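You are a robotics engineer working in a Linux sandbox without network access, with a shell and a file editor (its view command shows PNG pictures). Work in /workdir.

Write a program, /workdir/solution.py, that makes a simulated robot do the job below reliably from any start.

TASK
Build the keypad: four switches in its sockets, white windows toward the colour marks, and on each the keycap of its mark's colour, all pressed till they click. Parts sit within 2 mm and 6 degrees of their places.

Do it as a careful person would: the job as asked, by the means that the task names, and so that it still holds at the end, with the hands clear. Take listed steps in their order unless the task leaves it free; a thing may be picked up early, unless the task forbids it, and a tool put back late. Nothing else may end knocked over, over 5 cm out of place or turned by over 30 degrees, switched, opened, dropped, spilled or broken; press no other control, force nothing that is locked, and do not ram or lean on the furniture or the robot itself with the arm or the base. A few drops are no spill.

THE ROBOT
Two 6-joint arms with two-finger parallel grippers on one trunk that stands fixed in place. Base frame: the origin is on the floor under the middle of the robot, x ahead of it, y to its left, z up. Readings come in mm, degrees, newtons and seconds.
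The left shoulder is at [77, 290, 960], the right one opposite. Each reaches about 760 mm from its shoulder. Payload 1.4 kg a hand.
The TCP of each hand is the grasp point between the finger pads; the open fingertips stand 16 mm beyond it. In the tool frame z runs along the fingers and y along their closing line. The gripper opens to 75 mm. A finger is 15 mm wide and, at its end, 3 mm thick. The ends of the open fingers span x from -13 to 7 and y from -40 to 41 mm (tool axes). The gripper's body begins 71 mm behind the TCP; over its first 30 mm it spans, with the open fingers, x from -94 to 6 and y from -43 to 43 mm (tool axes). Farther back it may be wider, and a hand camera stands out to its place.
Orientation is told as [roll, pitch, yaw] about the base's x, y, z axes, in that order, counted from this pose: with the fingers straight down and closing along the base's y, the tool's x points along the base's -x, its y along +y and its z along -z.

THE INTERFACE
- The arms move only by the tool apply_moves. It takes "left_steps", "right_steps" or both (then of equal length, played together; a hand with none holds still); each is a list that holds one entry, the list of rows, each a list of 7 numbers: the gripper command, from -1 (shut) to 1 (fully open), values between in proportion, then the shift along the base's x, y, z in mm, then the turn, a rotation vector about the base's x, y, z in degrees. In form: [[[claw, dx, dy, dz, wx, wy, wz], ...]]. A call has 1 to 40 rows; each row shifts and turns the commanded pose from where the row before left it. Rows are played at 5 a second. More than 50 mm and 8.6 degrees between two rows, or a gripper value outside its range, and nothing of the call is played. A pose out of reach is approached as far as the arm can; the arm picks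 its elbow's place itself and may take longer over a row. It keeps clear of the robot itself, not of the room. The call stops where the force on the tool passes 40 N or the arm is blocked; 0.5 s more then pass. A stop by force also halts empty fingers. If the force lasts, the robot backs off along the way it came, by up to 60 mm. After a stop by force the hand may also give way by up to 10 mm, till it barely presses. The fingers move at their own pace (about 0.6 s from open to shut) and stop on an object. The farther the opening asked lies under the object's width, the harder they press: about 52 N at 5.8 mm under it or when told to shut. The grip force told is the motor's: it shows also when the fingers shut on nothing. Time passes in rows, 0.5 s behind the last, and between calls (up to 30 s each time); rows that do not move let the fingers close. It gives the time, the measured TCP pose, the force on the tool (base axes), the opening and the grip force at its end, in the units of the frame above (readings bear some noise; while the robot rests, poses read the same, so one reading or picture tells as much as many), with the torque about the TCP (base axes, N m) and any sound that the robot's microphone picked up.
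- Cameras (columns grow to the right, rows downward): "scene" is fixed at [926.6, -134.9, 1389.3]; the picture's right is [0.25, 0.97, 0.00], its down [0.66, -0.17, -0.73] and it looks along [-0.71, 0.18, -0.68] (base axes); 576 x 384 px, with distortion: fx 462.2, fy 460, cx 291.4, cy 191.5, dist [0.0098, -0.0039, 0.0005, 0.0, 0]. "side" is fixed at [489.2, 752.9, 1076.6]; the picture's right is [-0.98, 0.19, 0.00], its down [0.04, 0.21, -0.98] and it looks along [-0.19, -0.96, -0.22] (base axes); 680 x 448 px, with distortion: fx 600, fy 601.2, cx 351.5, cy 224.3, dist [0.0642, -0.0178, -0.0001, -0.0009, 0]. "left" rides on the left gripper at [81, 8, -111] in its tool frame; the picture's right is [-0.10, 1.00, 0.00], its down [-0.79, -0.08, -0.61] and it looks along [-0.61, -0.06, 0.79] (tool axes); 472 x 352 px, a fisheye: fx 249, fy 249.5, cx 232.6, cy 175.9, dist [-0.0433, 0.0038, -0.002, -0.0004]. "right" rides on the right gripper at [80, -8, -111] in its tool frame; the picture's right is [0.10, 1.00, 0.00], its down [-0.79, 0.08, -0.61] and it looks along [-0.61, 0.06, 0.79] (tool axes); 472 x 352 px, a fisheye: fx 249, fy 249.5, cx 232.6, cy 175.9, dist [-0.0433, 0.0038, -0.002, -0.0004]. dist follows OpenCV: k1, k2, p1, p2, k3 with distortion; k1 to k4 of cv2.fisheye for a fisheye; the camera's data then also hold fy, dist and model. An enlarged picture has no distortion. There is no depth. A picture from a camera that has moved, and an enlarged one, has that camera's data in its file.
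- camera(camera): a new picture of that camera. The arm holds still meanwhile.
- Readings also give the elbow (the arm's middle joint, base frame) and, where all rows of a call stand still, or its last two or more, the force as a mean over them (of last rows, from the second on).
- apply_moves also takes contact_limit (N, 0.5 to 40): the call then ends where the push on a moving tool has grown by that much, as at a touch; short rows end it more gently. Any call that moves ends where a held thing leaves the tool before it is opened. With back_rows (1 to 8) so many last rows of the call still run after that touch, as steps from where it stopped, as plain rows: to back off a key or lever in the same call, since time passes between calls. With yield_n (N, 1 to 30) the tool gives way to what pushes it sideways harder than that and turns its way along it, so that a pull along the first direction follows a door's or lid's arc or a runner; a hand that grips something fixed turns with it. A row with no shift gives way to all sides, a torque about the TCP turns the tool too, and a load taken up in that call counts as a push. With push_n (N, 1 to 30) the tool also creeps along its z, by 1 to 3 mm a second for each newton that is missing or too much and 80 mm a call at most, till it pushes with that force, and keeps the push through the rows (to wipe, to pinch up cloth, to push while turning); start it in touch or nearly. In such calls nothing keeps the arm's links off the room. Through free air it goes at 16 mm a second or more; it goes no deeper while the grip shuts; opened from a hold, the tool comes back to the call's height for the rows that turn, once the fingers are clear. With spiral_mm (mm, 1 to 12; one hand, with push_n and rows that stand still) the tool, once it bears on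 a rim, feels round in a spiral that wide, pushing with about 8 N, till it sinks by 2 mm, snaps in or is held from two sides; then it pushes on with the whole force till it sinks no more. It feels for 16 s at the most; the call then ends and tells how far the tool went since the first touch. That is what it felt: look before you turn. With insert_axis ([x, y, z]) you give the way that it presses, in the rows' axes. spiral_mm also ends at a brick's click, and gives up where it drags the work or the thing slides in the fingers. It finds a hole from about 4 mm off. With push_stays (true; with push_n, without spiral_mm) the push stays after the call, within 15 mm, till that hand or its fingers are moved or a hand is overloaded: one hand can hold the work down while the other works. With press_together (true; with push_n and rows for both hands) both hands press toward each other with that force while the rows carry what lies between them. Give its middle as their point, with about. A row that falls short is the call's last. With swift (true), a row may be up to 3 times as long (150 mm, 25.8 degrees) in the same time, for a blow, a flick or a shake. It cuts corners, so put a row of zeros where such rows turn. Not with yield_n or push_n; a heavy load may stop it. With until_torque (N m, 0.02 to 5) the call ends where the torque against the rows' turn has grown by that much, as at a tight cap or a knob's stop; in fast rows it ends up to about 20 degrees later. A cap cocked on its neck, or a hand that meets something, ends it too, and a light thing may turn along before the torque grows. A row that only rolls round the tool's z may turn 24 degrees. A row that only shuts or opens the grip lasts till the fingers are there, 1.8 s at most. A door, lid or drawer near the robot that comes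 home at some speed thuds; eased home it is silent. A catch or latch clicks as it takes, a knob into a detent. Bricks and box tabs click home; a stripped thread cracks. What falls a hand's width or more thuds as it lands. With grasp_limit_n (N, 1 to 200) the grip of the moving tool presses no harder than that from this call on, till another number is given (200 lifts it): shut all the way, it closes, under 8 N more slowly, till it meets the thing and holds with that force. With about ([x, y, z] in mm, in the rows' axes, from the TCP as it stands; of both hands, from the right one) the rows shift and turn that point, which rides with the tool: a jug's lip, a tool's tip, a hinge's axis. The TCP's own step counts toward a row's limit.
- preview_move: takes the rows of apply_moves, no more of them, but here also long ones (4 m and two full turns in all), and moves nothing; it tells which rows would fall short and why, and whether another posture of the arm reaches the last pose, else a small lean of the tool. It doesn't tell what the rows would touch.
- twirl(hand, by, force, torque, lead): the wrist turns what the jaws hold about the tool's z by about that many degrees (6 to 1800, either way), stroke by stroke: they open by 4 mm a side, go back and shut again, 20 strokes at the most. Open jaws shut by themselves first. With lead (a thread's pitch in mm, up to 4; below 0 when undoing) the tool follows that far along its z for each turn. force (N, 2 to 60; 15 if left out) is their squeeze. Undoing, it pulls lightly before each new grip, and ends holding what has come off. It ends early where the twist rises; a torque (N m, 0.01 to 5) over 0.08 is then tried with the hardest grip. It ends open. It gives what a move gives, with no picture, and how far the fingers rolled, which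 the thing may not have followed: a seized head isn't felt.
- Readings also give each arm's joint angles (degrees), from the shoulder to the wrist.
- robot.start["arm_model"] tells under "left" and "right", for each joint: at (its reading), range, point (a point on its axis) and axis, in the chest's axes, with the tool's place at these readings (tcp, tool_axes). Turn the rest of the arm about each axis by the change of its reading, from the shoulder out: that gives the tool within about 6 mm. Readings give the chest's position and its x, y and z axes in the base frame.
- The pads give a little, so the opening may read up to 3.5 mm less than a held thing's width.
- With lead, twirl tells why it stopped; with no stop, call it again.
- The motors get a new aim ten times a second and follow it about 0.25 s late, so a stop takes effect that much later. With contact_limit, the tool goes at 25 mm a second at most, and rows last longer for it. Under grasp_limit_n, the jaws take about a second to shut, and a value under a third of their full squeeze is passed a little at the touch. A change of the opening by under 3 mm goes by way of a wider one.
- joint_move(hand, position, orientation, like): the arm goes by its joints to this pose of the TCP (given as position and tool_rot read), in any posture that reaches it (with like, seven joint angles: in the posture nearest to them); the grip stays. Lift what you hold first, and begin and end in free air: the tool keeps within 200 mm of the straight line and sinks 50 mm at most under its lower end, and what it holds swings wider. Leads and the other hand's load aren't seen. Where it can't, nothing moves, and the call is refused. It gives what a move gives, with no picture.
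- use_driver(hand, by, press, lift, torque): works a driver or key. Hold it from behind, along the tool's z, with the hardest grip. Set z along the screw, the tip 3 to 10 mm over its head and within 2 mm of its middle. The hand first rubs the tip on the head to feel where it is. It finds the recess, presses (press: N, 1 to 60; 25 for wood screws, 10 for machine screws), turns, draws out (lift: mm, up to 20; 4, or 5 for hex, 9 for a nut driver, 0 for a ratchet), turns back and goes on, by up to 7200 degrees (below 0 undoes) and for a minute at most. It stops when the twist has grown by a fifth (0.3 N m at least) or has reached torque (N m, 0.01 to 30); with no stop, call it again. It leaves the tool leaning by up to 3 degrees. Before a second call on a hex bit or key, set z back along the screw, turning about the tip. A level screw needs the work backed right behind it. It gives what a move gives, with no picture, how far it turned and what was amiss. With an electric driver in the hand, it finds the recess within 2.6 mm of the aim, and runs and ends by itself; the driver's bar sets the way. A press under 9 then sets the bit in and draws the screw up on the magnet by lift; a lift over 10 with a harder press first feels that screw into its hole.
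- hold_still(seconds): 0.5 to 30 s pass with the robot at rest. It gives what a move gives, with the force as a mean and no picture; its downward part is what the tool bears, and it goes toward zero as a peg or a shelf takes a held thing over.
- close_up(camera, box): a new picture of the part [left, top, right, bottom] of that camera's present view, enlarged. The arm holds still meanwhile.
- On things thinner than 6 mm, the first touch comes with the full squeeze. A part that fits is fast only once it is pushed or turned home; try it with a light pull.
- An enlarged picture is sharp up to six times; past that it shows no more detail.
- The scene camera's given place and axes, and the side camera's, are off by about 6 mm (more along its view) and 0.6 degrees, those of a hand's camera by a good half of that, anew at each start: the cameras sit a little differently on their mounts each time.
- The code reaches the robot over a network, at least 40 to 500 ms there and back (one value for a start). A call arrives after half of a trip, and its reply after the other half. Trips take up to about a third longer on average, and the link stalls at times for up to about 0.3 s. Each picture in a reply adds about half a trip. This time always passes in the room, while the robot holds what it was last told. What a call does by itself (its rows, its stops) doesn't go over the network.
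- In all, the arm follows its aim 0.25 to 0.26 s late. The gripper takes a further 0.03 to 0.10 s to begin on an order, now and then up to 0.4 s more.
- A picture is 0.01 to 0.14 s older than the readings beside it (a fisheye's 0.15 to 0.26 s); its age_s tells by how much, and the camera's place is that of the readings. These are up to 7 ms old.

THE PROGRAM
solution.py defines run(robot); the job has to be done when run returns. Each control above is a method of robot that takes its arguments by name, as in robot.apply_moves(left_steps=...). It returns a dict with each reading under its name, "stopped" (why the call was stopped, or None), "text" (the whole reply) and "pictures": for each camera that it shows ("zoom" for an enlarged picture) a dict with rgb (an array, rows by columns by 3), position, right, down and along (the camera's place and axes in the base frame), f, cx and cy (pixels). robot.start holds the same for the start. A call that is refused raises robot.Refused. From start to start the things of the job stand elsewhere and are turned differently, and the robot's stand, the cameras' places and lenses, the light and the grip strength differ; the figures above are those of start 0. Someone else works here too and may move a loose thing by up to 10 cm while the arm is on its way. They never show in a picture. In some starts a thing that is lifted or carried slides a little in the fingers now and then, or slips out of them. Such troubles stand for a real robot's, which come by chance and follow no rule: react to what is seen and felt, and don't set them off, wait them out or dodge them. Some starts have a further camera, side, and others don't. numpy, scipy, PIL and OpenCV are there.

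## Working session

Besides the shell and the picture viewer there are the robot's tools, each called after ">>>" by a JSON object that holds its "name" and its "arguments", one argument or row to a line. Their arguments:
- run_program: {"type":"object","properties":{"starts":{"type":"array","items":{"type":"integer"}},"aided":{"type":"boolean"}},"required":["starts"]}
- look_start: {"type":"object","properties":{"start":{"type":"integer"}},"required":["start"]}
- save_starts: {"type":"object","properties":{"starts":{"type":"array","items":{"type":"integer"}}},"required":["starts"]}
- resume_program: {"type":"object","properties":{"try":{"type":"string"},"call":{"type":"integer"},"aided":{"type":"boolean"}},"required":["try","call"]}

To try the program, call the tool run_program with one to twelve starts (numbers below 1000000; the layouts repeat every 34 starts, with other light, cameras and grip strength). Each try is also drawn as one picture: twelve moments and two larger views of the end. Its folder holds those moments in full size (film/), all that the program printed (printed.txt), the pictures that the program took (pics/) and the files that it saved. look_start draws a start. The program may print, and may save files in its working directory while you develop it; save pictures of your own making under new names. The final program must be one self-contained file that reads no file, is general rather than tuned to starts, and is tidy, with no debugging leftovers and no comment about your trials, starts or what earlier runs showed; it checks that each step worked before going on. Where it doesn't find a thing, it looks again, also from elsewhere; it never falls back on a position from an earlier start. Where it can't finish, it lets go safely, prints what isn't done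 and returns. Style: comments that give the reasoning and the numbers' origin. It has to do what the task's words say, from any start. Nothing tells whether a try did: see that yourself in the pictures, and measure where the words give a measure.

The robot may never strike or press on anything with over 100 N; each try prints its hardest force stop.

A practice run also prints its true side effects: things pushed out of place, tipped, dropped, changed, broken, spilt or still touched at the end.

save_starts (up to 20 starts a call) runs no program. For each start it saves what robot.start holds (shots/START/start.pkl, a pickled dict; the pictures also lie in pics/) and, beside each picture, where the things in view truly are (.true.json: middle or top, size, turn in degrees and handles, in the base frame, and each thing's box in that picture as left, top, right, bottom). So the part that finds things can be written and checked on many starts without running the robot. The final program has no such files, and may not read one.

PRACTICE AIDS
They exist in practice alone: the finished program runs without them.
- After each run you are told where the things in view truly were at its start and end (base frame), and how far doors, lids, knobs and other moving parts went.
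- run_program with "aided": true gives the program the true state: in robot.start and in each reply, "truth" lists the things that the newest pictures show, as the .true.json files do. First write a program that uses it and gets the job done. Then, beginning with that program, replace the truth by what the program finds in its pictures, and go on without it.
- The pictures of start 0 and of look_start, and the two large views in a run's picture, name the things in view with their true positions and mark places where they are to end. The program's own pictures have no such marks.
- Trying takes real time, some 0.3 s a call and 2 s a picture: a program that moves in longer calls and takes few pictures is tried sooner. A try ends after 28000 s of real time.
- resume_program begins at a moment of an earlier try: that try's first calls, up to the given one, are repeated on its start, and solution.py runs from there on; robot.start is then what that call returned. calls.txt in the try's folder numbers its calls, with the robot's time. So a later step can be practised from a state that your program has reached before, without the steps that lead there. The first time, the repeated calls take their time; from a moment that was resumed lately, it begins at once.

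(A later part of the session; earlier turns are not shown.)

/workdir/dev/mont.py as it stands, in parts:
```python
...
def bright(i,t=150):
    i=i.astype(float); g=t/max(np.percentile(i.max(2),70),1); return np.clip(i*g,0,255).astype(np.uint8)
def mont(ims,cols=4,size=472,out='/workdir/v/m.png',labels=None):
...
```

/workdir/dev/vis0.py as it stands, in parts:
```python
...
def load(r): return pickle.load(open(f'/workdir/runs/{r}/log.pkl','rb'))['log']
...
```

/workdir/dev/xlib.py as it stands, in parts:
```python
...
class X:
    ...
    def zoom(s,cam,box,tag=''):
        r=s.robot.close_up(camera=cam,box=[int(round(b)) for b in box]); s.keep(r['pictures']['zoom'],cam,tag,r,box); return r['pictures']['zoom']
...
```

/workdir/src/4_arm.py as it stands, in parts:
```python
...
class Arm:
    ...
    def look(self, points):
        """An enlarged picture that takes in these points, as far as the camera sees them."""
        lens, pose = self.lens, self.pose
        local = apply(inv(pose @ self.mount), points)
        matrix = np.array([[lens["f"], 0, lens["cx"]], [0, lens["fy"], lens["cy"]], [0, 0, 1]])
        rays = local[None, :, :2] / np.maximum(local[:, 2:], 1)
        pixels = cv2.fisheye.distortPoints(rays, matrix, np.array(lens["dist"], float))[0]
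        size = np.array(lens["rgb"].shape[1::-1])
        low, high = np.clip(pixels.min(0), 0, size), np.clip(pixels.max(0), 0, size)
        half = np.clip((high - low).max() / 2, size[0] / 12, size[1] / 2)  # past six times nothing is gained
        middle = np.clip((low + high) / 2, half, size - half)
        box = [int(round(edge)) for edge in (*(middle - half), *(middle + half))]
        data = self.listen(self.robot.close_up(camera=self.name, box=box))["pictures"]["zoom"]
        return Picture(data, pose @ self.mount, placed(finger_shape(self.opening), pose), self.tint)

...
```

View /workdir/runs/037_start3415/film.png

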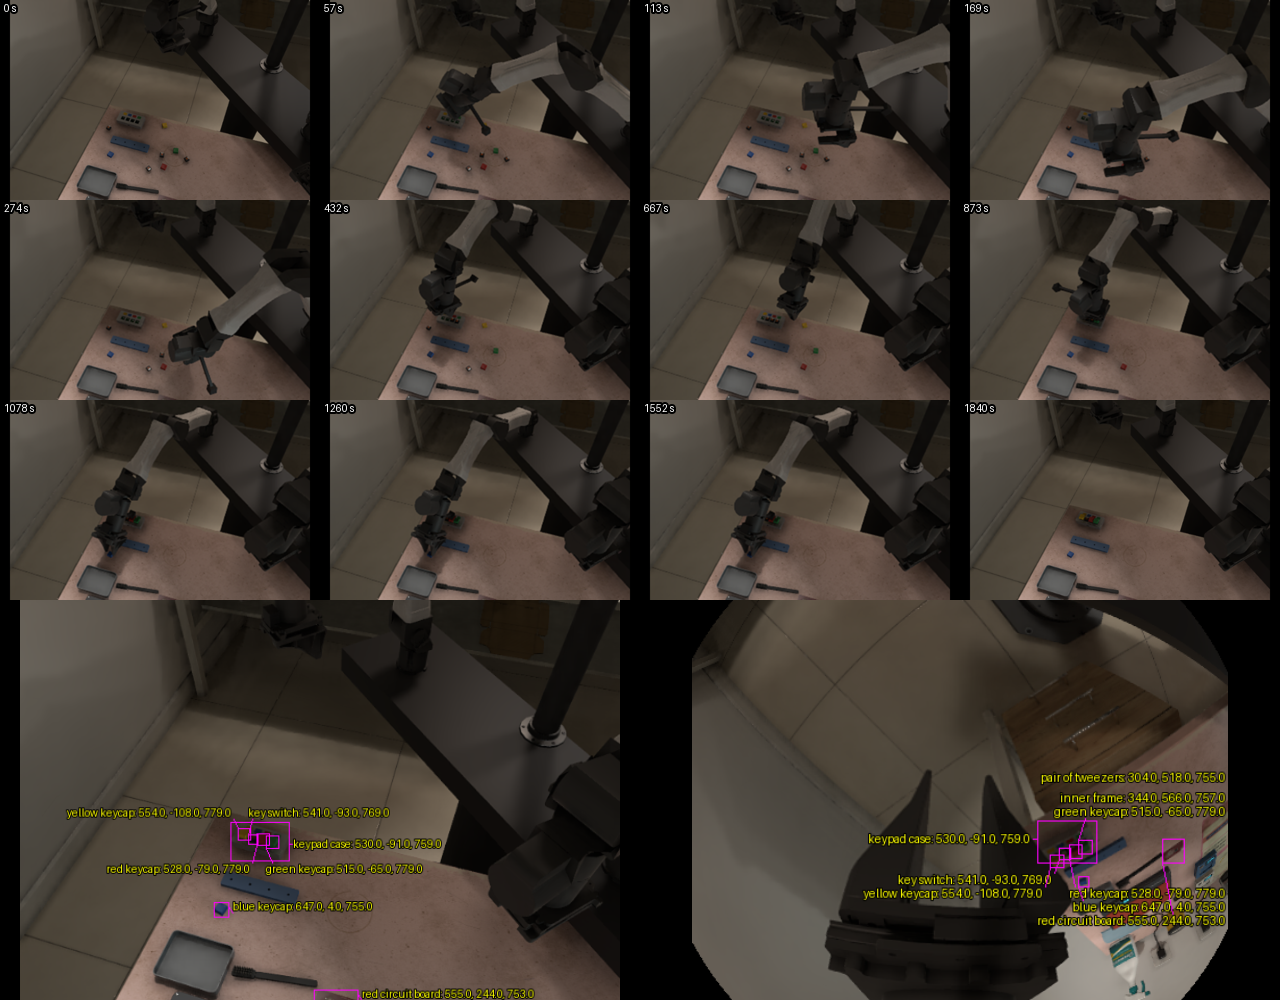

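```bash
cd /workdir/dev; cat mont.py; cat > t.py <<'E'
from lib import *
F=sorted(glob.glob('/workdir/runs/037_start3415/pics/*zoom.png'),key=lambda f:int(os.path.basename(f).split('_')[0]))[-16:]
mont([bright(cv2.imread(f)[:,:,::-1]) for f in F],4,320,labels=[os.path.basename(f) for f in F])
for f in F:
    d=json.load(open(f[:-4]+'.json')); print(os.path.basename(f),d['position'],d['along'],d['f'])
E
python3 t.py
```

```text
import sys,pickle,cv2,numpy as np
def bright(i,t=150):
    i=i.astype(float); g=t/max(np.percentile(i.max(2),70),1); return np.clip(i*g,0,255).astype(np.uint8)
def mont(ims,cols=4,size=472,out='/workdir/v/m.png',labels=None):
    T=[]
    for k,i in enumerate(ims):
        s=size/max(i.shape[:2]); i=cv2.resize(i,None,fx=s,fy=s,interpolation=cv2.INTER_AREA if s<1 else cv2.INTER_CUBIC)
        o=np.zeros((size,size,3),np.uint8); o[:i.shape[0],:i.shape[1]]=i[:size,:size]
        if labels: cv2.putText(o,str(labels[k]),(4,16),0,.5,(255,255,0),1)
        T.append(o)
    while len(T)%cols: T.append(T[0]*0)
    cv2.imwrite(out,np.vstack([np.hstack(T[i:i+cols]) for i in range(0,len(T),cols)])[:,:,::-1])
if __name__=='__main__':
    L=pickle.load(open(sys.argv[1]+'/log.pkl','rb'))['log']
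    idx=eval(sys.argv[2]) if len(sys.argv)>2 else range(len(L))
    mont([bright(L[i]['pic']['rgb']) for i in idx],int(sys.argv[3]) if len(sys.argv)>3 else 4,int(sys.argv[4]) if len(sys.argv)>4 else 472,labels=[f"{i} {L[i]['cam']} {L[i]['tag']} f{L[i]['pic']['f']:.0f}" for i in idx])
911_zoom.png [446.0, -105.6, 945.3] [0.7855, 0.511, -0.3488] 248.2
912_zoom.png [446.1, -105.6, 945.3] [0.7856, 0.5111, -0.3488] 1304.8
916_zoom.png [537.3, -83.1, 817.8] [0.7752, 0.6258, -0.0857] 924.3
918_zoom.png [533.8, -87.4, 803.0] [0.7775, 0.6231, -0.0853] 1396.8
920_zoom.png [535.4, -87.5, 792.4] [0.7803, 0.6219, -0.0668] 1424.2
923_zoom.png [535.2, -87.0, 791.5] [0.7803, 0.6216, -0.0686] 1419.5
926_zoom.png [534.9, -87.2, 789.9] [0.7808, 0.6211, -0.0682] 1440.6
929_zoom.png [534.4, -85.8, 789.0] [0.7812, 0.6194, -0.0768] 1443.0
933_zoom.png [445.0, -104.9, 947.1] [0.7889, 0.5061, -0.3484] 250.8
934_zoom.png [445.0, -104.9, 947.1] [0.7889, 0.5062, -0.3483] 1320.6
938_zoom.png [537.2, -81.4, 817.6] [0.7777, 0.6216, -0.094] 922.3
940_zoom.png [535.6, -87.0, 801.2] [0.7783, 0.6236, -0.073] 1387.9
942_zoom.png [536.7, -85.9, 794.0] [0.7799, 0.6219, -0.0709] 1419.5
946_zoom.png [535.1, -85.6, 792.2] [0.7802, 0.6227, -0.0602] 1419.5
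949_zoom.png [533.9, -86.6, 790.3] [0.7811, 0.6211, -0.0637] 1417.2
952_zoom.png [534.0, -86.2, 789.4] [0.7789, 0.6236, -0.0668] 1419.5
```

View /workdir/v/m.png

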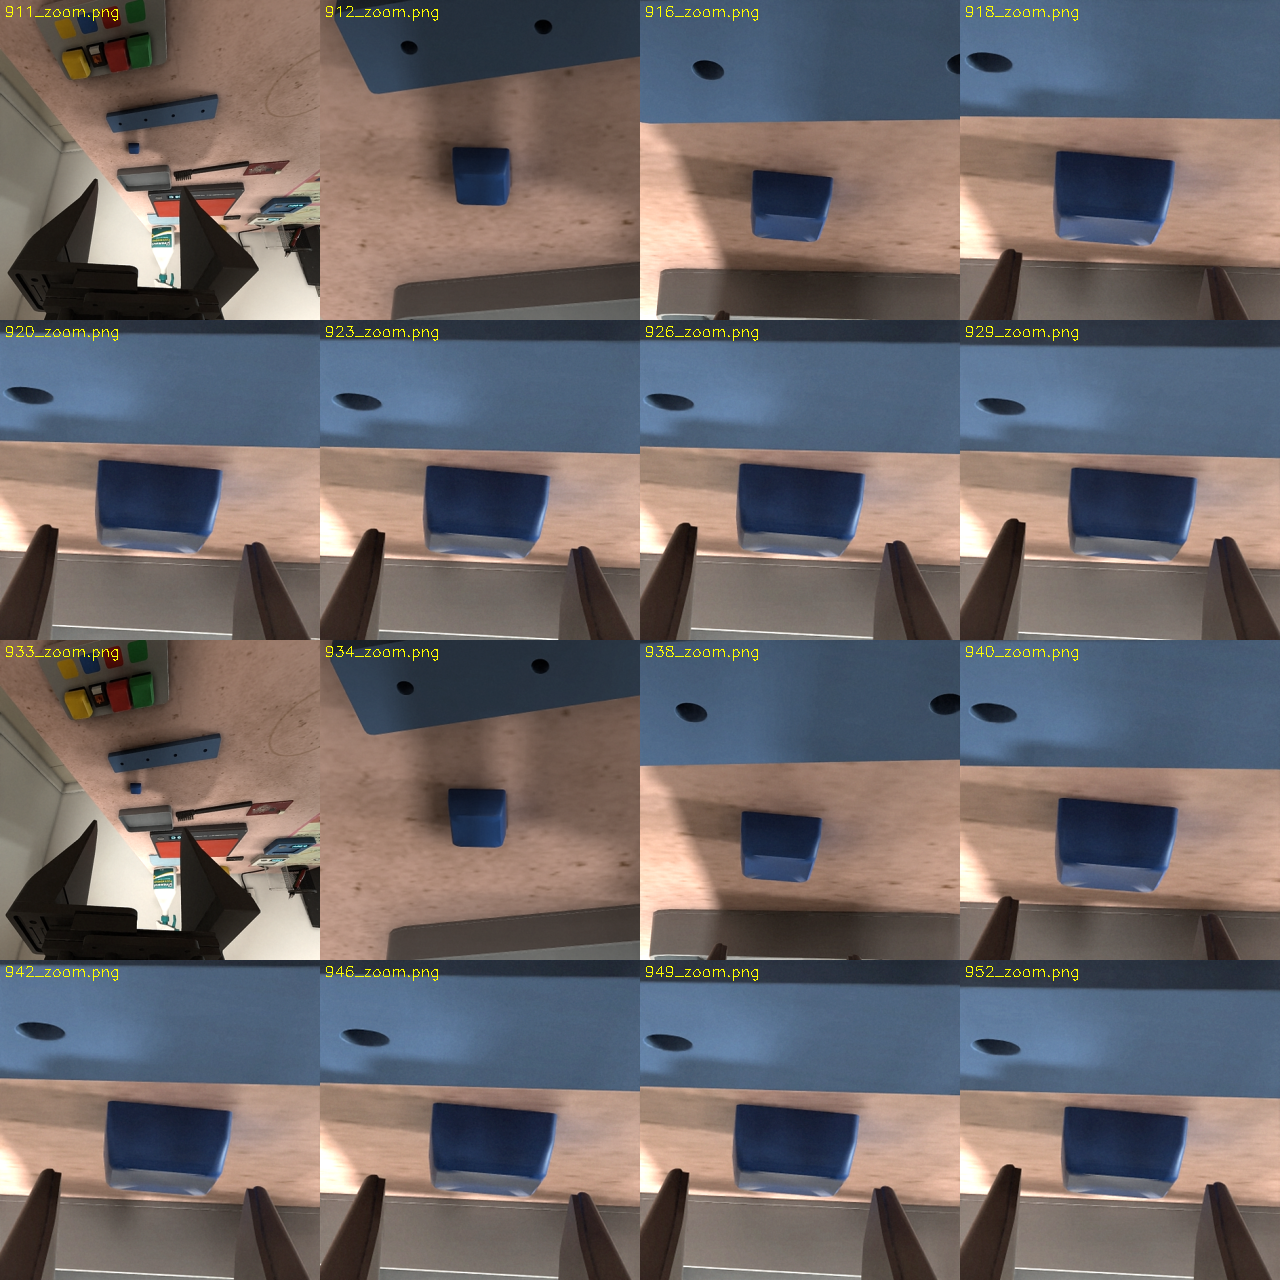

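```bash
cd /workdir/dev; cp ../solution.py ../solution_037.bak; python3 build.py rec.py trace.py; cat ps.py; cat sm.py; cat rc.py; cat ed.py
```

```text
1720 lines
from lib import *
def sim(s,verbose=False):
    S=start(s); cal=Calibration(); cal.state[:42]=0
    j=Job.__new__(Job); j.calibration=cal; j.impasses=0; j.arms=[Arm.__new__(Arm),Arm.__new__(Arm)]
    for a,n in zip(j.arms,('left','right')): a.__init__(type('R',(),{'start':S}),n,cal,[])
    b=j.bench=Bench(cal); b.bare[:]=True; b.marks=list(HUES); b.case_solids=case_shape(HUES)
    for t in lay[s]:
        if 'yaw' not in t: continue
        M=shift(*t['centre'][:2],750)@turn(z=t['yaw']+180)
        if t['name']=='keypad case': b.case=shift(z=18)@M; b.footholds+=list(apply(b.case,ring(45,20,0))[:,:2])
        elif t['name']=='key switch': b.loose.append(Part(SWITCH,shift(z=8.2)@M)); b.footholds.append(place(M)[:2])
        elif 'keycap' in t['name']: b.loose.append(Part(KINDS[t['name']],M)); b.footholds.append(place(M)[:2])
        else:
            l=(b.grid-place(M)[:2])@M[:2,:2]; m=(abs(l)<np.array(t['size'][:2])/2).all(-1); b.bare[m]=False; b.clutter[m]=True
    o=[]
    while j.wanted() and len(o)<25:
        try: st=j.next_step()
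        except Setback: o.append('FAIL'); break
        b.loose.remove(st.part); H=st.target@st.grasp; m=min(st.arm.joints.margin(H),st.arm.joints.margin(shift(z=HOVER)@H))
        if st.seat is None: b.loose.append(Part(st.part.kind,st.target)); o.append('t')
        else: b.seated.append(Part(st.part.kind,st.seat)); o.append('%s%.0f/%.0f'%(st.arm.name[0],pitch_of(H),m))
    return o
if __name__=='__main__':
    from multiprocessing import Pool
    with Pool(2) as P:
        for s,o in enumerate(P.map(sim,range(34))): print(s,' '.join(o))
"""sm.py run: summary of traced runs"""
import sys,glob,re,pickle,numpy as np
for d in sorted(glob.glob('/workdir/runs/%s*'%sys.argv[1]),key=lambda d:(d.split('/')[-1][:3],int(d.split('start')[-1]))):
    T=open(d+'/dbg.txt').read().splitlines(); s=''; 
    for l in T:
        if ' STEP ' in l: s+=' '+l.split()[2][0].upper()+('t' if ' table ' in l else '')+('r' if ' right ' in l else ''); n=0
        elif ' held ' in l and re.search(r'at \S+ \S+ (\S+)',l) and l.split('| at ')[1].count(' ')>3 and s and 't' not in s.split()[-1]:
            z=float(l.split('| at ')[1].split()[2])
            if z<(6 if s.split()[-1][0]=='S' else 4.8) : s+='.'
        elif 'SETBACK' in l: s+='!'
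        elif 'SEATED' in l: s+='+'
    print(d.split('/')[-1],s,'|',T[-1].split('END')[-1],'ids %d'%sum('identify' in l for l in T))
    G={}
    for l in T:
        if re.search('SETBACK|STOP|Traceback|Error',l) or 'HEARD' in l and 'snap' not in l:
            n,m=l.split('] ',1); m=re.sub(r' -?[\d.]+$','',m).replace('SETBACK ','').replace('the ','')[:90]; G.setdefault(m,[]).append(n[1:])
    for m,n in G.items(): print('     ',m,','.join(n[:8]),'x%d'%len(n) if len(n)>8 else '')
"""rc.py run a b : list of calls"""
import sys,glob,pickle,numpy as np
np.set_printoptions(precision=1,suppress=True,linewidth=170)
R=pickle.load(open(glob.glob('/workdir/runs/%s*'%sys.argv[1])[0]+'/rec.pkl','rb'))
last={}
for i,(n,k,r) in enumerate(R['calls'],1):
    if n=='apply_moves':
        h='left' if 'left_steps' in k else 'right'; rows=np.array(k[h+'_steps'][0]); p=np.r_[r[h+'_position'],r[h+'_tool_rot']]
        if int(sys.argv[2])<=i<=int(sys.argv[3]): print(i,h[0],len(rows),'claw %.2f'%rows[-1,0],rows[:,1:4].sum(0),'->',(p-last.get(h,p))[:3],p,'F',np.array(r[h+'_ft_force']),'op',r[h+'_opening'],r.get('heard') or '',r['stopped'] or '')
        last[h]=p
def sub(f,*pairs):
    f=f if '/' in f else '/workdir/src/'+f
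    t=open(f).read()
    for a,b in zip(pairs[::2],pairs[1::2]):
        assert t.count(a)==1,(f,a,t.count(a)); t=t.replace(a,b)
    open(f,'w').write(t)
def between(f,a,b,new):
    f=f if '/' in f else '/workdir/src/'+f
    t=open(f).read(); i=t.index(a); j=t.index(b,i) if b else len(t); open(f,'w').write(t[:i]+new+t[j:])
```

View /workdir/runs/037_start68023/film.png

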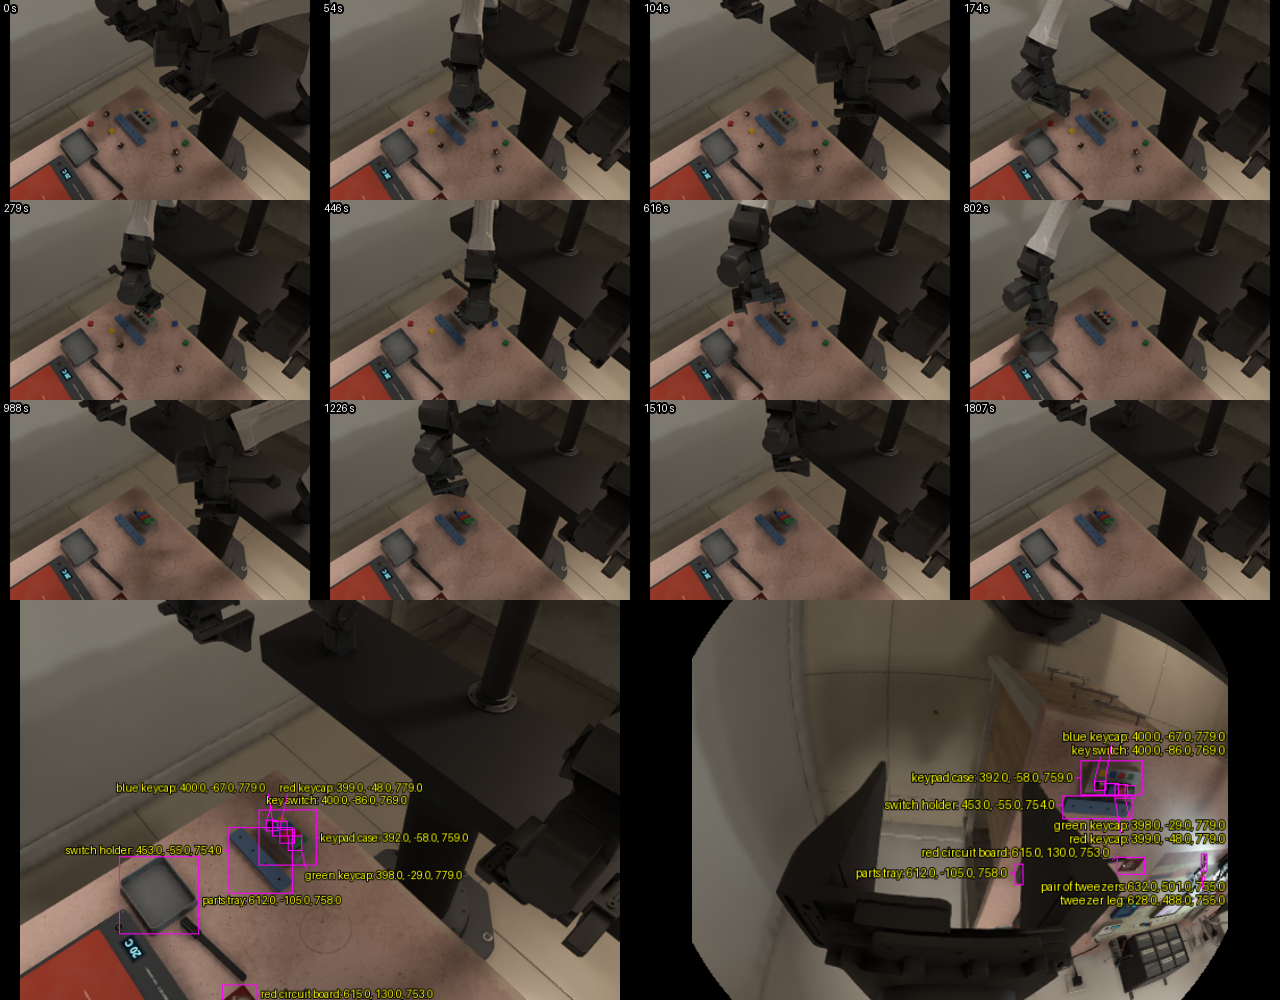

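```bash
cd /workdir/runs/037_start68023; awk '$2>560 && $2<800' calls.txt | tr '\n' ';' | sed 's/apply_moves/m/g;s/close_up/Z/g;s/ s / /g'; echo; for f in $(ls pics/*zoom.json | sort -t/ -k2 -n); do python3 - "$f" <<'E'
import sys,json,os
d=json.load(open(sys.argv[1])); n=int(os.path.basename(sys.argv[1]).split('_')[0])
if 300<n<440: print(n,[round(x) for x in d['position']],round(d['f']),end=' | ')
E
done
```

```text
293 561.1 m;294 561.4 Z;295 565.7 m;296 567.2 m;297 568.5 m;298 568.7 Z;299 571.9 m;300 573.4 m;301 574.7 m;302 575.1 Z;303 579.8 m;304 581.4 m;305 586.5 m;306 588.2 m;307 589.6 m;308 589.8 Z;309 593.0 m;310 594.6 m;311 596.0 m;312 596.2 Z;313 601.2 m;314 602.7 m;315 604.1 m;316 604.3 Z;317 609.8 m;318 611.4 m;319 616.1 m;320 617.7 m;321 619.0 m;322 619.2 Z;323 624.3 m;324 625.8 m;325 633.0 m;326 634.5 m;327 635.9 m;328 636.1 Z;329 643.5 m;330 645.2 m;331 649.6 m;332 651.2 m;333 652.5 m;334 652.7 Z;335 656.2 m;336 657.8 m;337 659.1 m;338 659.4 Z;339 662.4 m;340 664.0 m;341 669.1 m;342 670.7 m;343 672.0 m;344 672.2 Z;345 675.0 m;346 676.6 m;347 677.9 m;348 678.1 Z;349 683.6 m;350 685.1 m;351 686.5 m;352 686.7 Z;353 691.6 m;354 693.2 m;355 697.5 m;356 699.0 m;357 700.3 m;358 700.5 Z;359 704.8 m;360 706.4 m;361 707.7 m;362 707.9 Z;363 713.4 m;364 714.9 m;365 716.3 m;366 716.5 Z;367 721.5 m;368 723.0 m;369 724.4 m;370 724.6 Z;371 730.0 m;372 731.6 m;373 736.0 m;374 737.5 m;375 738.8 m;376 739.0 Z;377 742.1 m;378 743.7 m;379 745.0 m;380 745.2 Z;381 751.9 m;382 753.5 m;383 754.9 m;384 755.1 Z;385 760.6 m;386 762.1 m;387 767.3 m;388 768.8 m;389 770.2 m;390 770.4 Z;391 773.0 m;392 774.6 m;393 775.9 m;394 776.1 Z;395 780.4 m;396 781.9 m;397 783.3 m;398 783.6 Z;399 787.9 m;400 790.1 m;401 792.6 m;402 792.9 Z;403 795.4 m;404 795.6 Z;405 798.3 m;406 798.5 Z;
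307 [413, -177, 923] 1384 | 308 [413, -177, 923] 1351 | 312 [294, -149, 1026] 249 | 319 [315, 199, 1029] 259 | 323 [229, 227, 1049] 247 | 327 [423, 212, 998] 269 | 334 [315, -147, 1026] 250 | 338 [235, -152, 1046] 263 | 342 [407, -154, 984] 256 | 346 [373, -202, 1029] 298 | 353 [414, 225, 1025] 245 | 357 [270, 230, 1028] 245 | 361 [237, 34, 1030] 296 | 368 [433, -147, 985] 262 | 374 [414, 16, 923] 207 | 381 [425, -317, 1027] 253 | 385 [267, -328, 1028] 264 | 391 [316, 102, 1028] 279 | 395 [216, 132, 1049] 266 | 400 [405, 118, 982] 259 | 406 [393, -204, 1029] 300 | 410 [274, -211, 1029] 295 | 414 [503, -277, 968] 262 | 419 [276, -54, 1023] 299 | 425 [381, 267, 1025] 280 | 429 [250, 294, 1027] 300 | 433 [488, 333, 978] 254 | 
```

```bash
cd /workdir/runs/037_start68023; awk '$2>440 && $2<570' calls.txt | tr '\n' ';' | sed 's/apply_moves/m/g;s/close_up/Z/g;s/ s / /g'; echo; cd /workdir/dev; cat > t.py <<'E'
from lib import *
F=sorted(glob.glob('/workdir/runs/037_start68023/pics/*zoom.png'),key=lambda f:int(os.path.basename(f).split('_')[0]))
F=[f for f in F if 265<int(os.path.basename(f).split('_')[0])<313][-16:]
mont([bright(cv2.imread(f)[:,:,::-1]) for f in F],4,320,labels=[os.path.basename(f) for f in F])
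for f in F:
    d=json.load(open(f[:-4]+'.json')); print(os.path.basename(f),d['position'],d['along'],d['f'])
E
python3 t.py
```

```text
233 440.2 Z;234 442.0 m;235 443.9 m;236 446.1 m;237 448.4 m;238 450.0 m;239 451.5 m;240 451.7 Z;241 455.7 m;242 458.4 m;243 459.5 m;244 460.7 m;245 462.5 m;246 469.4 m;247 471.5 m;248 473.0 m;249 473.2 Z;250 475.9 m;251 476.2 Z;252 478.7 m;253 478.9 Z;254 481.3 m;255 483.4 m;256 485.6 m;257 485.8 Z;258 493.0 m;259 494.9 m;260 496.5 m;261 498.6 m;262 500.9 m;263 502.4 m;264 503.9 m;265 504.2 Z;266 504.9 Z;267 508.9 m;268 510.4 m;269 511.9 m;270 512.1 Z;271 516.9 m;272 518.4 m;273 522.0 m;274 523.6 m;275 525.3 m;276 525.5 Z;277 529.0 m;278 530.5 m;279 531.8 m;280 532.0 Z;281 537.9 m;282 539.4 m;283 540.8 m;284 541.0 Z;285 546.5 m;286 548.0 m;287 552.0 m;288 553.5 m;289 554.9 m;290 555.1 Z;291 558.3 m;292 559.8 m;293 561.1 m;294 561.4 Z;295 565.7 m;296 567.2 m;297 568.5 m;298 568.7 Z;
266_zoom.png [398.0, -102.2, 926.1] [-0.0108, 0.5852, -0.8108] 1405.8
268_zoom.png [399.2, -97.9, 921.4] [-0.0068, 0.5836, -0.812] 1403.5
270_zoom.png [398.2, -97.7, 911.0] [-0.0063, 0.5841, -0.8116] 1410.3
272_zoom.png [396.1, -98.6, 904.5] [0.0072, 0.5781, -0.816] 1438.2
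280_zoom.png [410.1, -119.4, 919.2] [-0.0804, 0.7247, -0.6843] 1148.4
290_zoom.png [487.1, -12.6, 913.7] [0.1283, -0.5478, -0.8267] 1417.2
292_zoom.png [484.6, -11.7, 897.6] [0.13, -0.5472, -0.8268] 1431.2
294_zoom.png [483.2, -9.4, 883.1] [0.1265, -0.5504, -0.8253] 1443.0
298_zoom.png [484.7, -10.1, 910.5] [0.1219, -0.553, -0.8242] 1440.6
307_zoom.png [412.7, -177.3, 922.8] [-0.0811, 0.7235, -0.6856] 1383.5
308_zoom.png [412.8, -177.3, 922.8] [-0.0811, 0.7235, -0.6856] 1351.3
312_zoom.png [293.5, -148.6, 1025.6] [0.5476, 0.4037, -0.7328] 249.1
```

View /workdir/v/m.png

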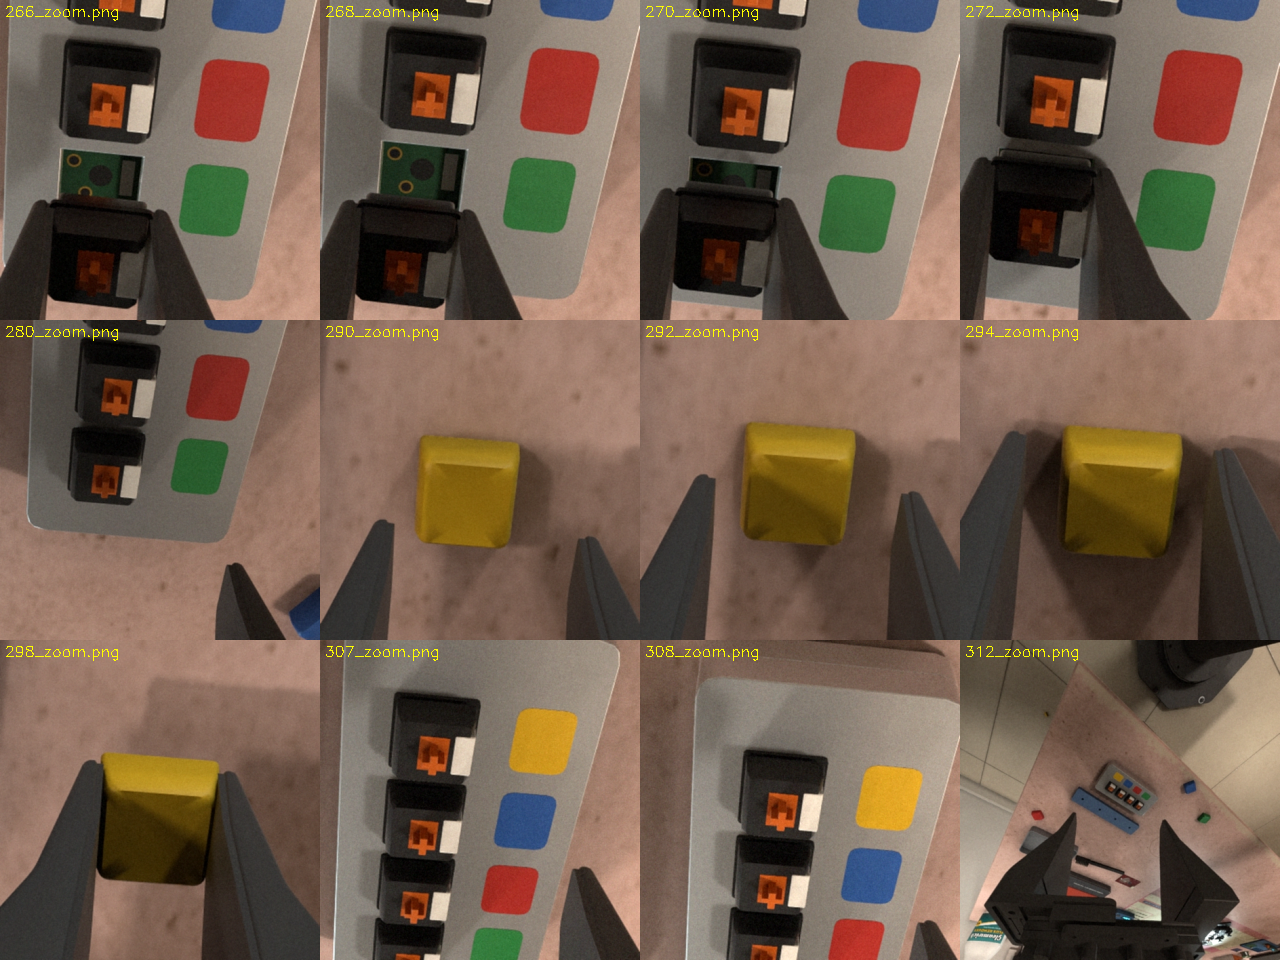

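>>> {"name": "run_program", "arguments": {
  "starts": [3415,68023]
}}

```text
start 3415: the program ran to its end; ended at 1820 s after 869 calls; force stops 0; side effects: none; picture: runs/038_start3415/film.png
truly, at the start (base frame, mm): keypad case middle [526.0, -92.0, 759.0], turned -47.0 degrees; key switch middle [426.0, 147.0, 759.0], turned -91.0 degrees; key switch middle [493.0, 94.0, 759.0], turned -36.0 degrees; key switch middle [555.0, 116.0, 759.0], turned -171.0 degrees; key switch middle [613.0, -98.0, 759.0], turned -60.0 degrees; green keycap middle [441.0, 99.0, 755.0], turned -123.0 degrees; red keycap middle [507.0, 133.0, 755.0], turned -142.0 degrees; blue keycap middle [647.0, 4.0, 755.0], turned -57.0 degrees; yellow keycap middle [424.0, -12.0, 755.0], turned -105.0 degrees; pair of tweezers middle [304.0, 518.0, 755.0], turned -89.0 degrees; tweezer leg middle [311.0, 507.0, 755.0], turned to -0.0 degrees (shut 0.0, open 4.0); swivel cap middle [304.0, 586.0, 758.0], turned to -0.0 degrees (shut 0.0, open 360.0); inner frame middle [344.0, 566.0, 757.0], turned -78.0 degrees; flex contact pad middle [263.0, 650.0, 783.0], turned to 1.5 degrees (shut 0.0, open 50.0); ribbon loop middle [229.0, 649.0, 781.0], turned to -0.0 degrees (shut 0.0, open 50.0); ribbon cable middle [210.0, 644.0, 777.0], turned to 0.1 degrees (shut 0.0, open 50.0)
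truly, at the end (base frame, mm): keypad case middle [529.0, -91.0, 759.0], turned -48.0 degrees; key switch middle [515.0, -65.0, 769.0], turned -48.0 degrees; key switch middle [528.0, -79.0, 769.0], turned -48.0 degrees; key switch middle [554.0, -107.0, 769.0], turned -48.0 degrees; key switch middle [541.0, -93.0, 769.0], turned -48.0 degrees; green keycap middle [515.0, -65.0, 779.0], turned 133.0 degrees; red keycap middle [528.0, -79.0, 779.0], turned 132.0 degrees; blue keycap middle [647.0, 4.0, 755.0], turned -57.0 degrees; yellow keycap middle [554.0, -107.0, 779.0], turned -138.0 degrees; pair of tweezers middle [304.0, 518.0, 755.0], turned -89.0 degrees; tweezer leg middle [311.0, 507.0, 755.0], turned to -0.0 degrees (shut 0.0, open 4.0); inner frame middle [344.0, 566.0, 757.0], turned -78.0 degrees; swivel cap middle [304.0, 586.0, 758.0], turned to -0.0 degrees (shut 0.0, open 360.0); red circuit board middle [555.0, 244.0, 753.0], turned -45.0 degrees; red screwdriver middle [320.0, 643.0, 757.0], turned -106.0 degrees; flex contact pad middle [263.0, 650.0, 783.0], turned to 1.5 degrees (shut 0.0, open 50.0)
truly, parts that move: tweezer leg turns from 0 (shut) to 4 (open) degrees: -0 at the start, -0 to -0 on the way, -0 at the end; swivel cap turns from 0 (shut) to 360 (open) degrees: -0 at the start, -0 to -0 on the way, -0 at the end; flex contact pad turns from 0 (shut) to 50 (open) degrees: 1.5 at the start, 1.5 to 1.5 on the way, 1.5 at the end; ribbon loop turns from 0 (shut) to 50 (open) degrees: -0 at the start, -0 to -0 on the way, -0 at the end; ribbon cable turns from 0 (shut) to 50 (open) degrees: 0.1 at the start, 0.1 to 0.1 on the way, 0.1 at the end; test key slides from 0 (shut) to 2 (open) mm: -0 at the start, -0 to -0 on the way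, -0 at the end; heat key slides from 0 (shut) to 2 (open) mm: -0 at the start, -0 to -0 on the way, -0 at the end; top pedestal drawer slides from 0 (shut) to 455 (open) mm: 0 at the start, 0 to 0 on the way, 0 at the end
Setback: the blue keycap is not where it was
Setback: the fingers do not get round the blue keycap
Setback: the blue keycap is not where it was
Setback: the blue keycap is not where it was
Setback: the blue keycap is not where it was
Setback: the blue keycap is not where it was
Setback: the fingers do not get round the blue keycap
Setback: the fingers do not get round the blue keycap
Setback: the blue keycap is not where it was
Setback: the blue keycap is not where it was
Setback: the blue keycap is not where it was
Setback: the blue keycap is not where it was
Setback: the blue keycap is not where it was
Setback: the blue keycap is not where it was
Setback: the blue keycap is not where it was
Setback: the blue keycap is not where it was
Setback: the blue keycap is not where it was
Setback: the blue keycap is not where it was
Setback: the blue keycap is not where it was
Setback: the blue keycap is not where it was
Not seated: blue keycap

start 68023: the program ran to its end; ended at 1082 s after 585 calls; force stops 0; side effects: none; picture: runs/038_start68023/film.png
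truly, at the start (base frame, mm): keypad case middle [392.0, -57.0, 759.0], turned -88.0 degrees; key switch middle [511.0, -23.0, 759.0], turned 23.0 degrees; key switch middle [423.0, 154.0, 759.0], turned 173.0 degrees; key switch middle [393.0, 108.0, 759.0], turned 161.0 degrees; key switch middle [477.0, -154.0, 759.0], turned 117.0 degrees; green keycap middle [347.0, 103.0, 755.0], turned 106.0 degrees; red keycap middle [539.0, -160.0, 755.0], turned 43.0 degrees; blue keycap middle [324.0, 26.0, 755.0], turned 153.0 degrees; yellow keycap middle [502.0, -89.0, 755.0], turned 5.0 degrees; switch holder middle [453.0, -55.0, 754.0], turned -90.0 degrees; antistatic brush middle [598.0, 26.0, 758.0], turned -82.0 degrees; red circuit board middle [615.0, 130.0, 753.0], turned -90.0 degrees; parts tray middle [612.0, -105.0, 758.0], turned -90.0 degrees
truly, at the end (base frame, mm): keypad case middle [392.0, -57.0, 759.0], turned -88.0 degrees; key switch middle [400.0, -66.0, 769.0], turned -88.0 degrees; key switch middle [399.0, -47.0, 769.0], turned -88.0 degrees; key switch middle [398.0, -28.0, 769.0], turned -88.0 degrees; key switch middle [400.0, -85.0, 769.0], turned -88.0 degrees; green keycap middle [398.0, -28.0, 779.0], turned 94.0 degrees; red keycap middle [399.0, -47.0, 779.0], turned 92.0 degrees; blue keycap middle [400.0, -66.0, 779.0], turned 94.0 degrees; yellow keycap middle [400.0, -85.0, 779.0], turned 2.0 degrees; switch holder middle [453.0, -55.0, 754.0], turned -90.0 degrees; red circuit board middle [615.0, 130.0, 753.0], turned -90.0 degrees; tweezer leg middle [628.0, 488.0, 755.0], turned to -0.0 degrees (shut 0.0, open 4.0); parts tray middle [612.0, -105.0, 758.0], turned -90.0 degrees
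truly, parts that move: heat key slides from 0 (shut) to 2 (open) mm: -0 at the start, -0 to -0 on the way, -0 at the end; tweezer leg turns from 0 (shut) to 4 (open) degrees: -0 at the start, -0 to -0 on the way, -0 at the end; top pedestal drawer slides from 0 (shut) to 455 (open) mm: 0 at the start, 0 to 0 on the way, 0 at the end
Setback: the switch is not where it was
Setback: the switch has shifted in the fingers too far to be seated
All four switches and keycaps are home.
```

```bash
cd /workdir/runs; grep -n "STEP\|SETBACK" 038_start3415/dbg.txt | head -30; grep -A14 "STEP blue" 038_start3415/dbg.txt | head -40; echo; grep -n "STEP\|SETBACK\|STOP" 038_start68023/dbg.txt; echo; grep -c "left the tool" */dbg.txt | grep -v ":0"
```

```text
46:[104] STEP switch (430 142 755.8 h88 t1) left pitch 35>35 key3 (512 -74 768.1 h132 t0) cost 4.8 t203
63:[145] STEP switch (494 88 758.7 h142 t1) left pitch 35>34 key2 (523 -87 769.9 h133 t1) cost 6.0 t332
80:[186] STEP switch (557 109 758.6 h8 t0) left pitch 20>20 table (480 0 760.1 h-75 t0) cost 8.6 t428
89:[214] STEP switch (614 -106 759.0 h120 t1) right pitch 31>30 table (460 -40 760.1 h120 t0) cost 10.0 t459
97:[242] STEP switch (462 -38 760.1 h120 t0) right pitch -10>-10 key1 (537 -102 769.9 h133 t0) cost 1.5 t573
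113:[275] STEP switch (476 -1 759.9 h-76 t31) right pitch 14>45 table (460 -40 760.3 h-60 t0) cost 11.3 t641
121:[301] STEP switch (463 -37 760.0 h-60 t0) right pitch -10>-10 key0 (549 -116 770.9 h133 t0) cost 2.2 t689
140:[343] STEP green keycap (444 94 749.0 h55 t0) right pitch 25>25 key3 (511 -75 777.6 h-48 t0) cost 4.8 t777
157:[381] STEP red keycap (510 127 750.8 h37 t0) right pitch 35>35 key2 (524 -90 776.6 h-48 t0) cost 6.5 t853
175:[418] STEP yellow keycap (424 -17 748.1 h74 t0) right pitch 30>30 key0 (549 -118 777.1 h42 t0) cost 7.3 t927
191:[453] STEP blue keycap (649 -4 748.1 h32 t0) right pitch 45>45 key1 (537 -105 775.9 h-48 t0) cost 44.2 t998
198:[470] SETBACK the blue keycap is not where it was 0.00
200:[475] STEP blue keycap (647 -5 752.2 h32 t0) right pitch 45>45 key1 (537 -105 775.9 h-48 t0) cost 33.6 t1037
207:[493] SETBACK the fingers do not get round the blue keycap 0.94
208:[493] STEP blue keycap (647 -4 747.5 h32 t0) right pitch 45>45 key1 (537 -105 775.9 h-48 t0) cost 46.6 t1075
215:[510] SETBACK the blue keycap is not where it was 0.00
217:[515] STEP blue keycap (647 -4 751.9 h32 t0) right pitch 45>45 key1 (537 -105 775.9 h-48 t0) cost 35.3 t1112
224:[532] SETBACK the blue keycap is not where it was 0.00
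226:[537] STEP blue keycap (646 -5 752.1 h32 t0) right pitch 45>45 key1 (537 -105 775.9 h-48 t0) cost 37.2 t1155
233:[554] SETBACK the blue keycap is not where it was 0.00
235:[559] STEP blue keycap (646 -5 752.1 h32 t0) right pitch 45>45 key1 (537 -105 775.9 h-48 t0) cost 37.8 t1199
242:[576] SETBACK the blue keycap is not where it was 0.00
244:[581] STEP blue keycap (647 -5 752.1 h32 t0) right pitch 45>45 key1 (537 -105 775.9 h-48 t0) cost 38.2 t1244
251:[599] SETBACK the fingers do not get round the blue keycap 0.74
252:[599] STEP blue keycap (647 -5 747.9 h32 t0) right pitch 45>45 key1 (537 -105 775.9 h-48 t0) cost 50.1 t1282
259:[617] SETBACK the fingers do not get round the blue keycap 0.61
260:[617] STEP blue keycap (647 -6 747.5 h32 t0) right pitch 45>45 key1 (537 -105 775.9 h-48 t0) cost 53.3 t1313
266:[631] SETBACK the blue keycap is not where it was 0.00
268:[636] STEP blue keycap (647 -5 751.7 h32 t0) right pitch 45>45 key1 (537 -105 775.9 h-48 t0) cost 41.5 t1346
275:[653] SETBACK the blue keycap is not where it was 0.00
[453] STEP blue keycap (649 -4 748.1 h32 t0) right pitch 45>45 key1 (537 -105 775.9 h-48 t0) cost 44.2 t998
[457]  part 0.94 -3.3 -1.4 4.1 0.6 -0.1 0.9 | miss -3.2 -1.3 -24.2
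[459]  part 0.95 1.7 -2.6 0.1 0.1 -0.6 -0.5 | miss 1.3 -2.7 -13.4
[461]  part 0.92 -0.9 -0.1 -1.5 0.1 0.1 0.2 | miss -0.8 -2.0 -6.8
[464]  part 0.96 0.2 -0.9 -1.4 -0.1 0.1 -0.3 | miss 0.1 -1.5 -7.5
[467]  part 0.91 0.1 -0.1 -1.2 -0.5 0.3 0.2 | miss -0.1 -1.3 -7.7
[470] identify blue keycap 646.8 -8.9 False 0.00 merit 0.00
[470] SETBACK the blue keycap is not where it was 0.00
[475] identify blue keycap 644.0 -8.0 (647 -5 752.2 h32 t0) 0.94 merit 1.62
[475] STEP blue keycap (647 -5 752.2 h32 t0) right pitch 45>45 key1 (537 -105 775.9 h-48 t0) cost 33.6 t1037
[479]  part 0.95 0.2 -2.7 0.3 0.7 -0.3 0.5 | miss -1.1 -3.6 -27.1
[481]  part 0.95 0.4 -0.2 0.7 0.2 -0.7 -0.4 | miss 1.1 0.1 -13.9
[483]  part 0.94 -0.4 -0.3 -2.1 0.1 0.1 0.0 | miss -1.2 0.0 -7.7
[486]  part 0.95 -0.5 0.9 -1.1 -0.1 -0.0 -0.0 | miss -1.0 0.6 -6.7
[489]  part 0.94 -0.5 0.9 -1.3 -0.2 0.1 -0.0 | miss -1.5 0.6 -7.8
[492]  part 0.94 0.5 2.4 -1.3 -0.6 0.7 -0.7 | miss -0.7 2.9 -7.1
[493] SETBACK the fingers do not get round the blue keycap 0.94
[493] STEP blue keycap (647 -4 747.5 h32 t0) right pitch 45>45 key1 (537 -105 775.9 h-48 t0) cost 46.6 t1075
[497]  part 0.93 -0.9 -1.2 4.4 0.5 -0.3 0.9 | miss -0.4 -3.0 -25.0
[499]  part 0.96 1.8 -2.4 0.6 0.4 -0.6 -0.2 | miss 3.8 -1.8 -9.8
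[501]  part 0.96 -0.2 -0.7 -1.8 -0.0 0.2 0.2 | miss 2.0 -1.9 -6.8
[504]  part 0.93 -0.4 0.0 -1.4 -0.2 -0.0 -0.2 | miss -0.4 -0.8 -7.0
[507]  part 0.94 0.2 -0.5 -0.4 -0.1 0.1 -0.0 | miss 0.0 -0.5 -7.3
[510] identify blue keycap 647.1 -9.0 False 0.00 merit 0.00
[510] SETBACK the blue keycap is not where it was 0.00
[515] identify blue keycap 642.0 -8.0 (647 -4 751.9 h32 t0) 0.90 merit 1.56
[515] STEP blue keycap (647 -4 751.9 h32 t0) right pitch 45>45 key1 (537 -105 775.9 h-48 t0) cost 35.3 t1112
[519]  part 0.95 0.3 -3.0 0.8 0.5 -0.7 0.3 | miss 1.9 -1.8 -27.3
[521]  part 0.92 0.6 -0.5 0.1 0.3 -0.6 -0.2 | miss 1.1 1.0 -10.3
[523]  part 0.94 -0.8 0.1 -1.8 0.1 0.1 0.1 | miss -2.6 0.0 -7.1
[526]  part 0.95 -0.6 0.7 -0.7 -0.1 0.2 0.1 | miss -2.5 -0.0 -8.7
[529]  part 0.87 0.7 1.3 -1.8 -0.7 0.6 -0.6 | miss 0.8 2.2 -7.4
[532] identify blue keycap 647.0 -5.8 False 0.00 merit 0.00
[532] SETBACK the blue keycap is not where it was 0.00
[537] identify blue keycap 642.0 -8.0 (646 -5 752.1 h32 t0) 0.98 merit 1.61
[537] STEP blue keycap (646 -5 752.1 h32 t0) right pitch 45>45 key1 (537 -105 775.9 h-48 t0) cost 37.2 t1155
[541]  part 0.96 0.5 -2.6 0.6 0.5 -0.5 0.2 | miss 1.1 -2.5 -25.8
[543]  part 0.95 0.2 -0.2 -0.1 0.1 -0.5 -0.1 | miss 1.3 -0.4 -14.3
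[545]  part 0.95 -0.1 -0.4 -2.0 0.1 -0.1 -0.4 | miss 0.1 -0.9 -7.3
[548]  part 0.91 -0.3 -0.4 -1.0 -0.2 0.2 0.4 | miss -1.3 -0.3 -7.0

39:[83] STEP switch (483 -159 760.2 h-63 t1) right pitch 1>-0 key0 (406 -88 772.4 h92 t0) cost 0.0 t161
56:[120] STEP switch (402 106 755.6 h-19 t2) right pitch 17>14 key1 (405 -69 772.1 h91 t1) cost 3.2 t233
58:[124] SETBACK the switch is not where it was 0.01
75:[156] STEP switch (518 -25 762.9 h-157 t0) left pitch 30>31 key1 (405 -69 772.1 h91 t1) cost 5.7 t326
91:[190] STEP switch (430 155 762.6 h-7 t0) left pitch 0>0 table (420 40 762.8 h150 t0) cost 6.0 t389
99:[215] STEP switch (421 39 763.4 h149 t1) right pitch -0>-0 key2 (404 -50 772.9 h91 t0) cost 0.0 t255
105:[229] SETBACK the switch has shifted in the fingers too far to be seated 0.50
110:[242] STEP switch (420 55 766.2 h81 t32) right pitch 27>-5 key2 (404 -50 772.9 h91 t0) cost 1.1 t492
126:[276] STEP switch (383 26 759.7 h-5 t103) right pitch 48>-20 table (420 40 759.7 h-150 t35) cost 17.5 t550
135:[304] STEP switch (419 39 760.0 h-150 t30) left pitch 25>-5 table (420 40 760.5 h-60 t0) cost 6.8 t445
143:[331] STEP switch (419 40 761.3 h-60 t0) right pitch 0>-0 key3 (405 -30 770.4 h91 t0) cost 0.0 t608
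160:[369] STEP yellow keycap (509 -92 749.6 h5 t1) right pitch 1>0 key0 (407 -87 775.7 h1 t0) cost 1.7 t727
176:[404] STEP blue keycap (330 26 747.6 h63 t0) right pitch 15>15 key1 (407 -68 776.1 h1 t0) cost 4.9 t783
193:[442] STEP green keycap (355 103 746.7 h16 t0) right pitch 15>15 key3 (405 -30 775.7 h1 t0) cost 5.6 t846
209:[477] STEP red keycap (545 -165 750.5 h43 t0) right pitch 10>10 key2 (404 -48 775.4 h91 t0) cost 9.4 t907

029_start204/dbg.txt:2
```

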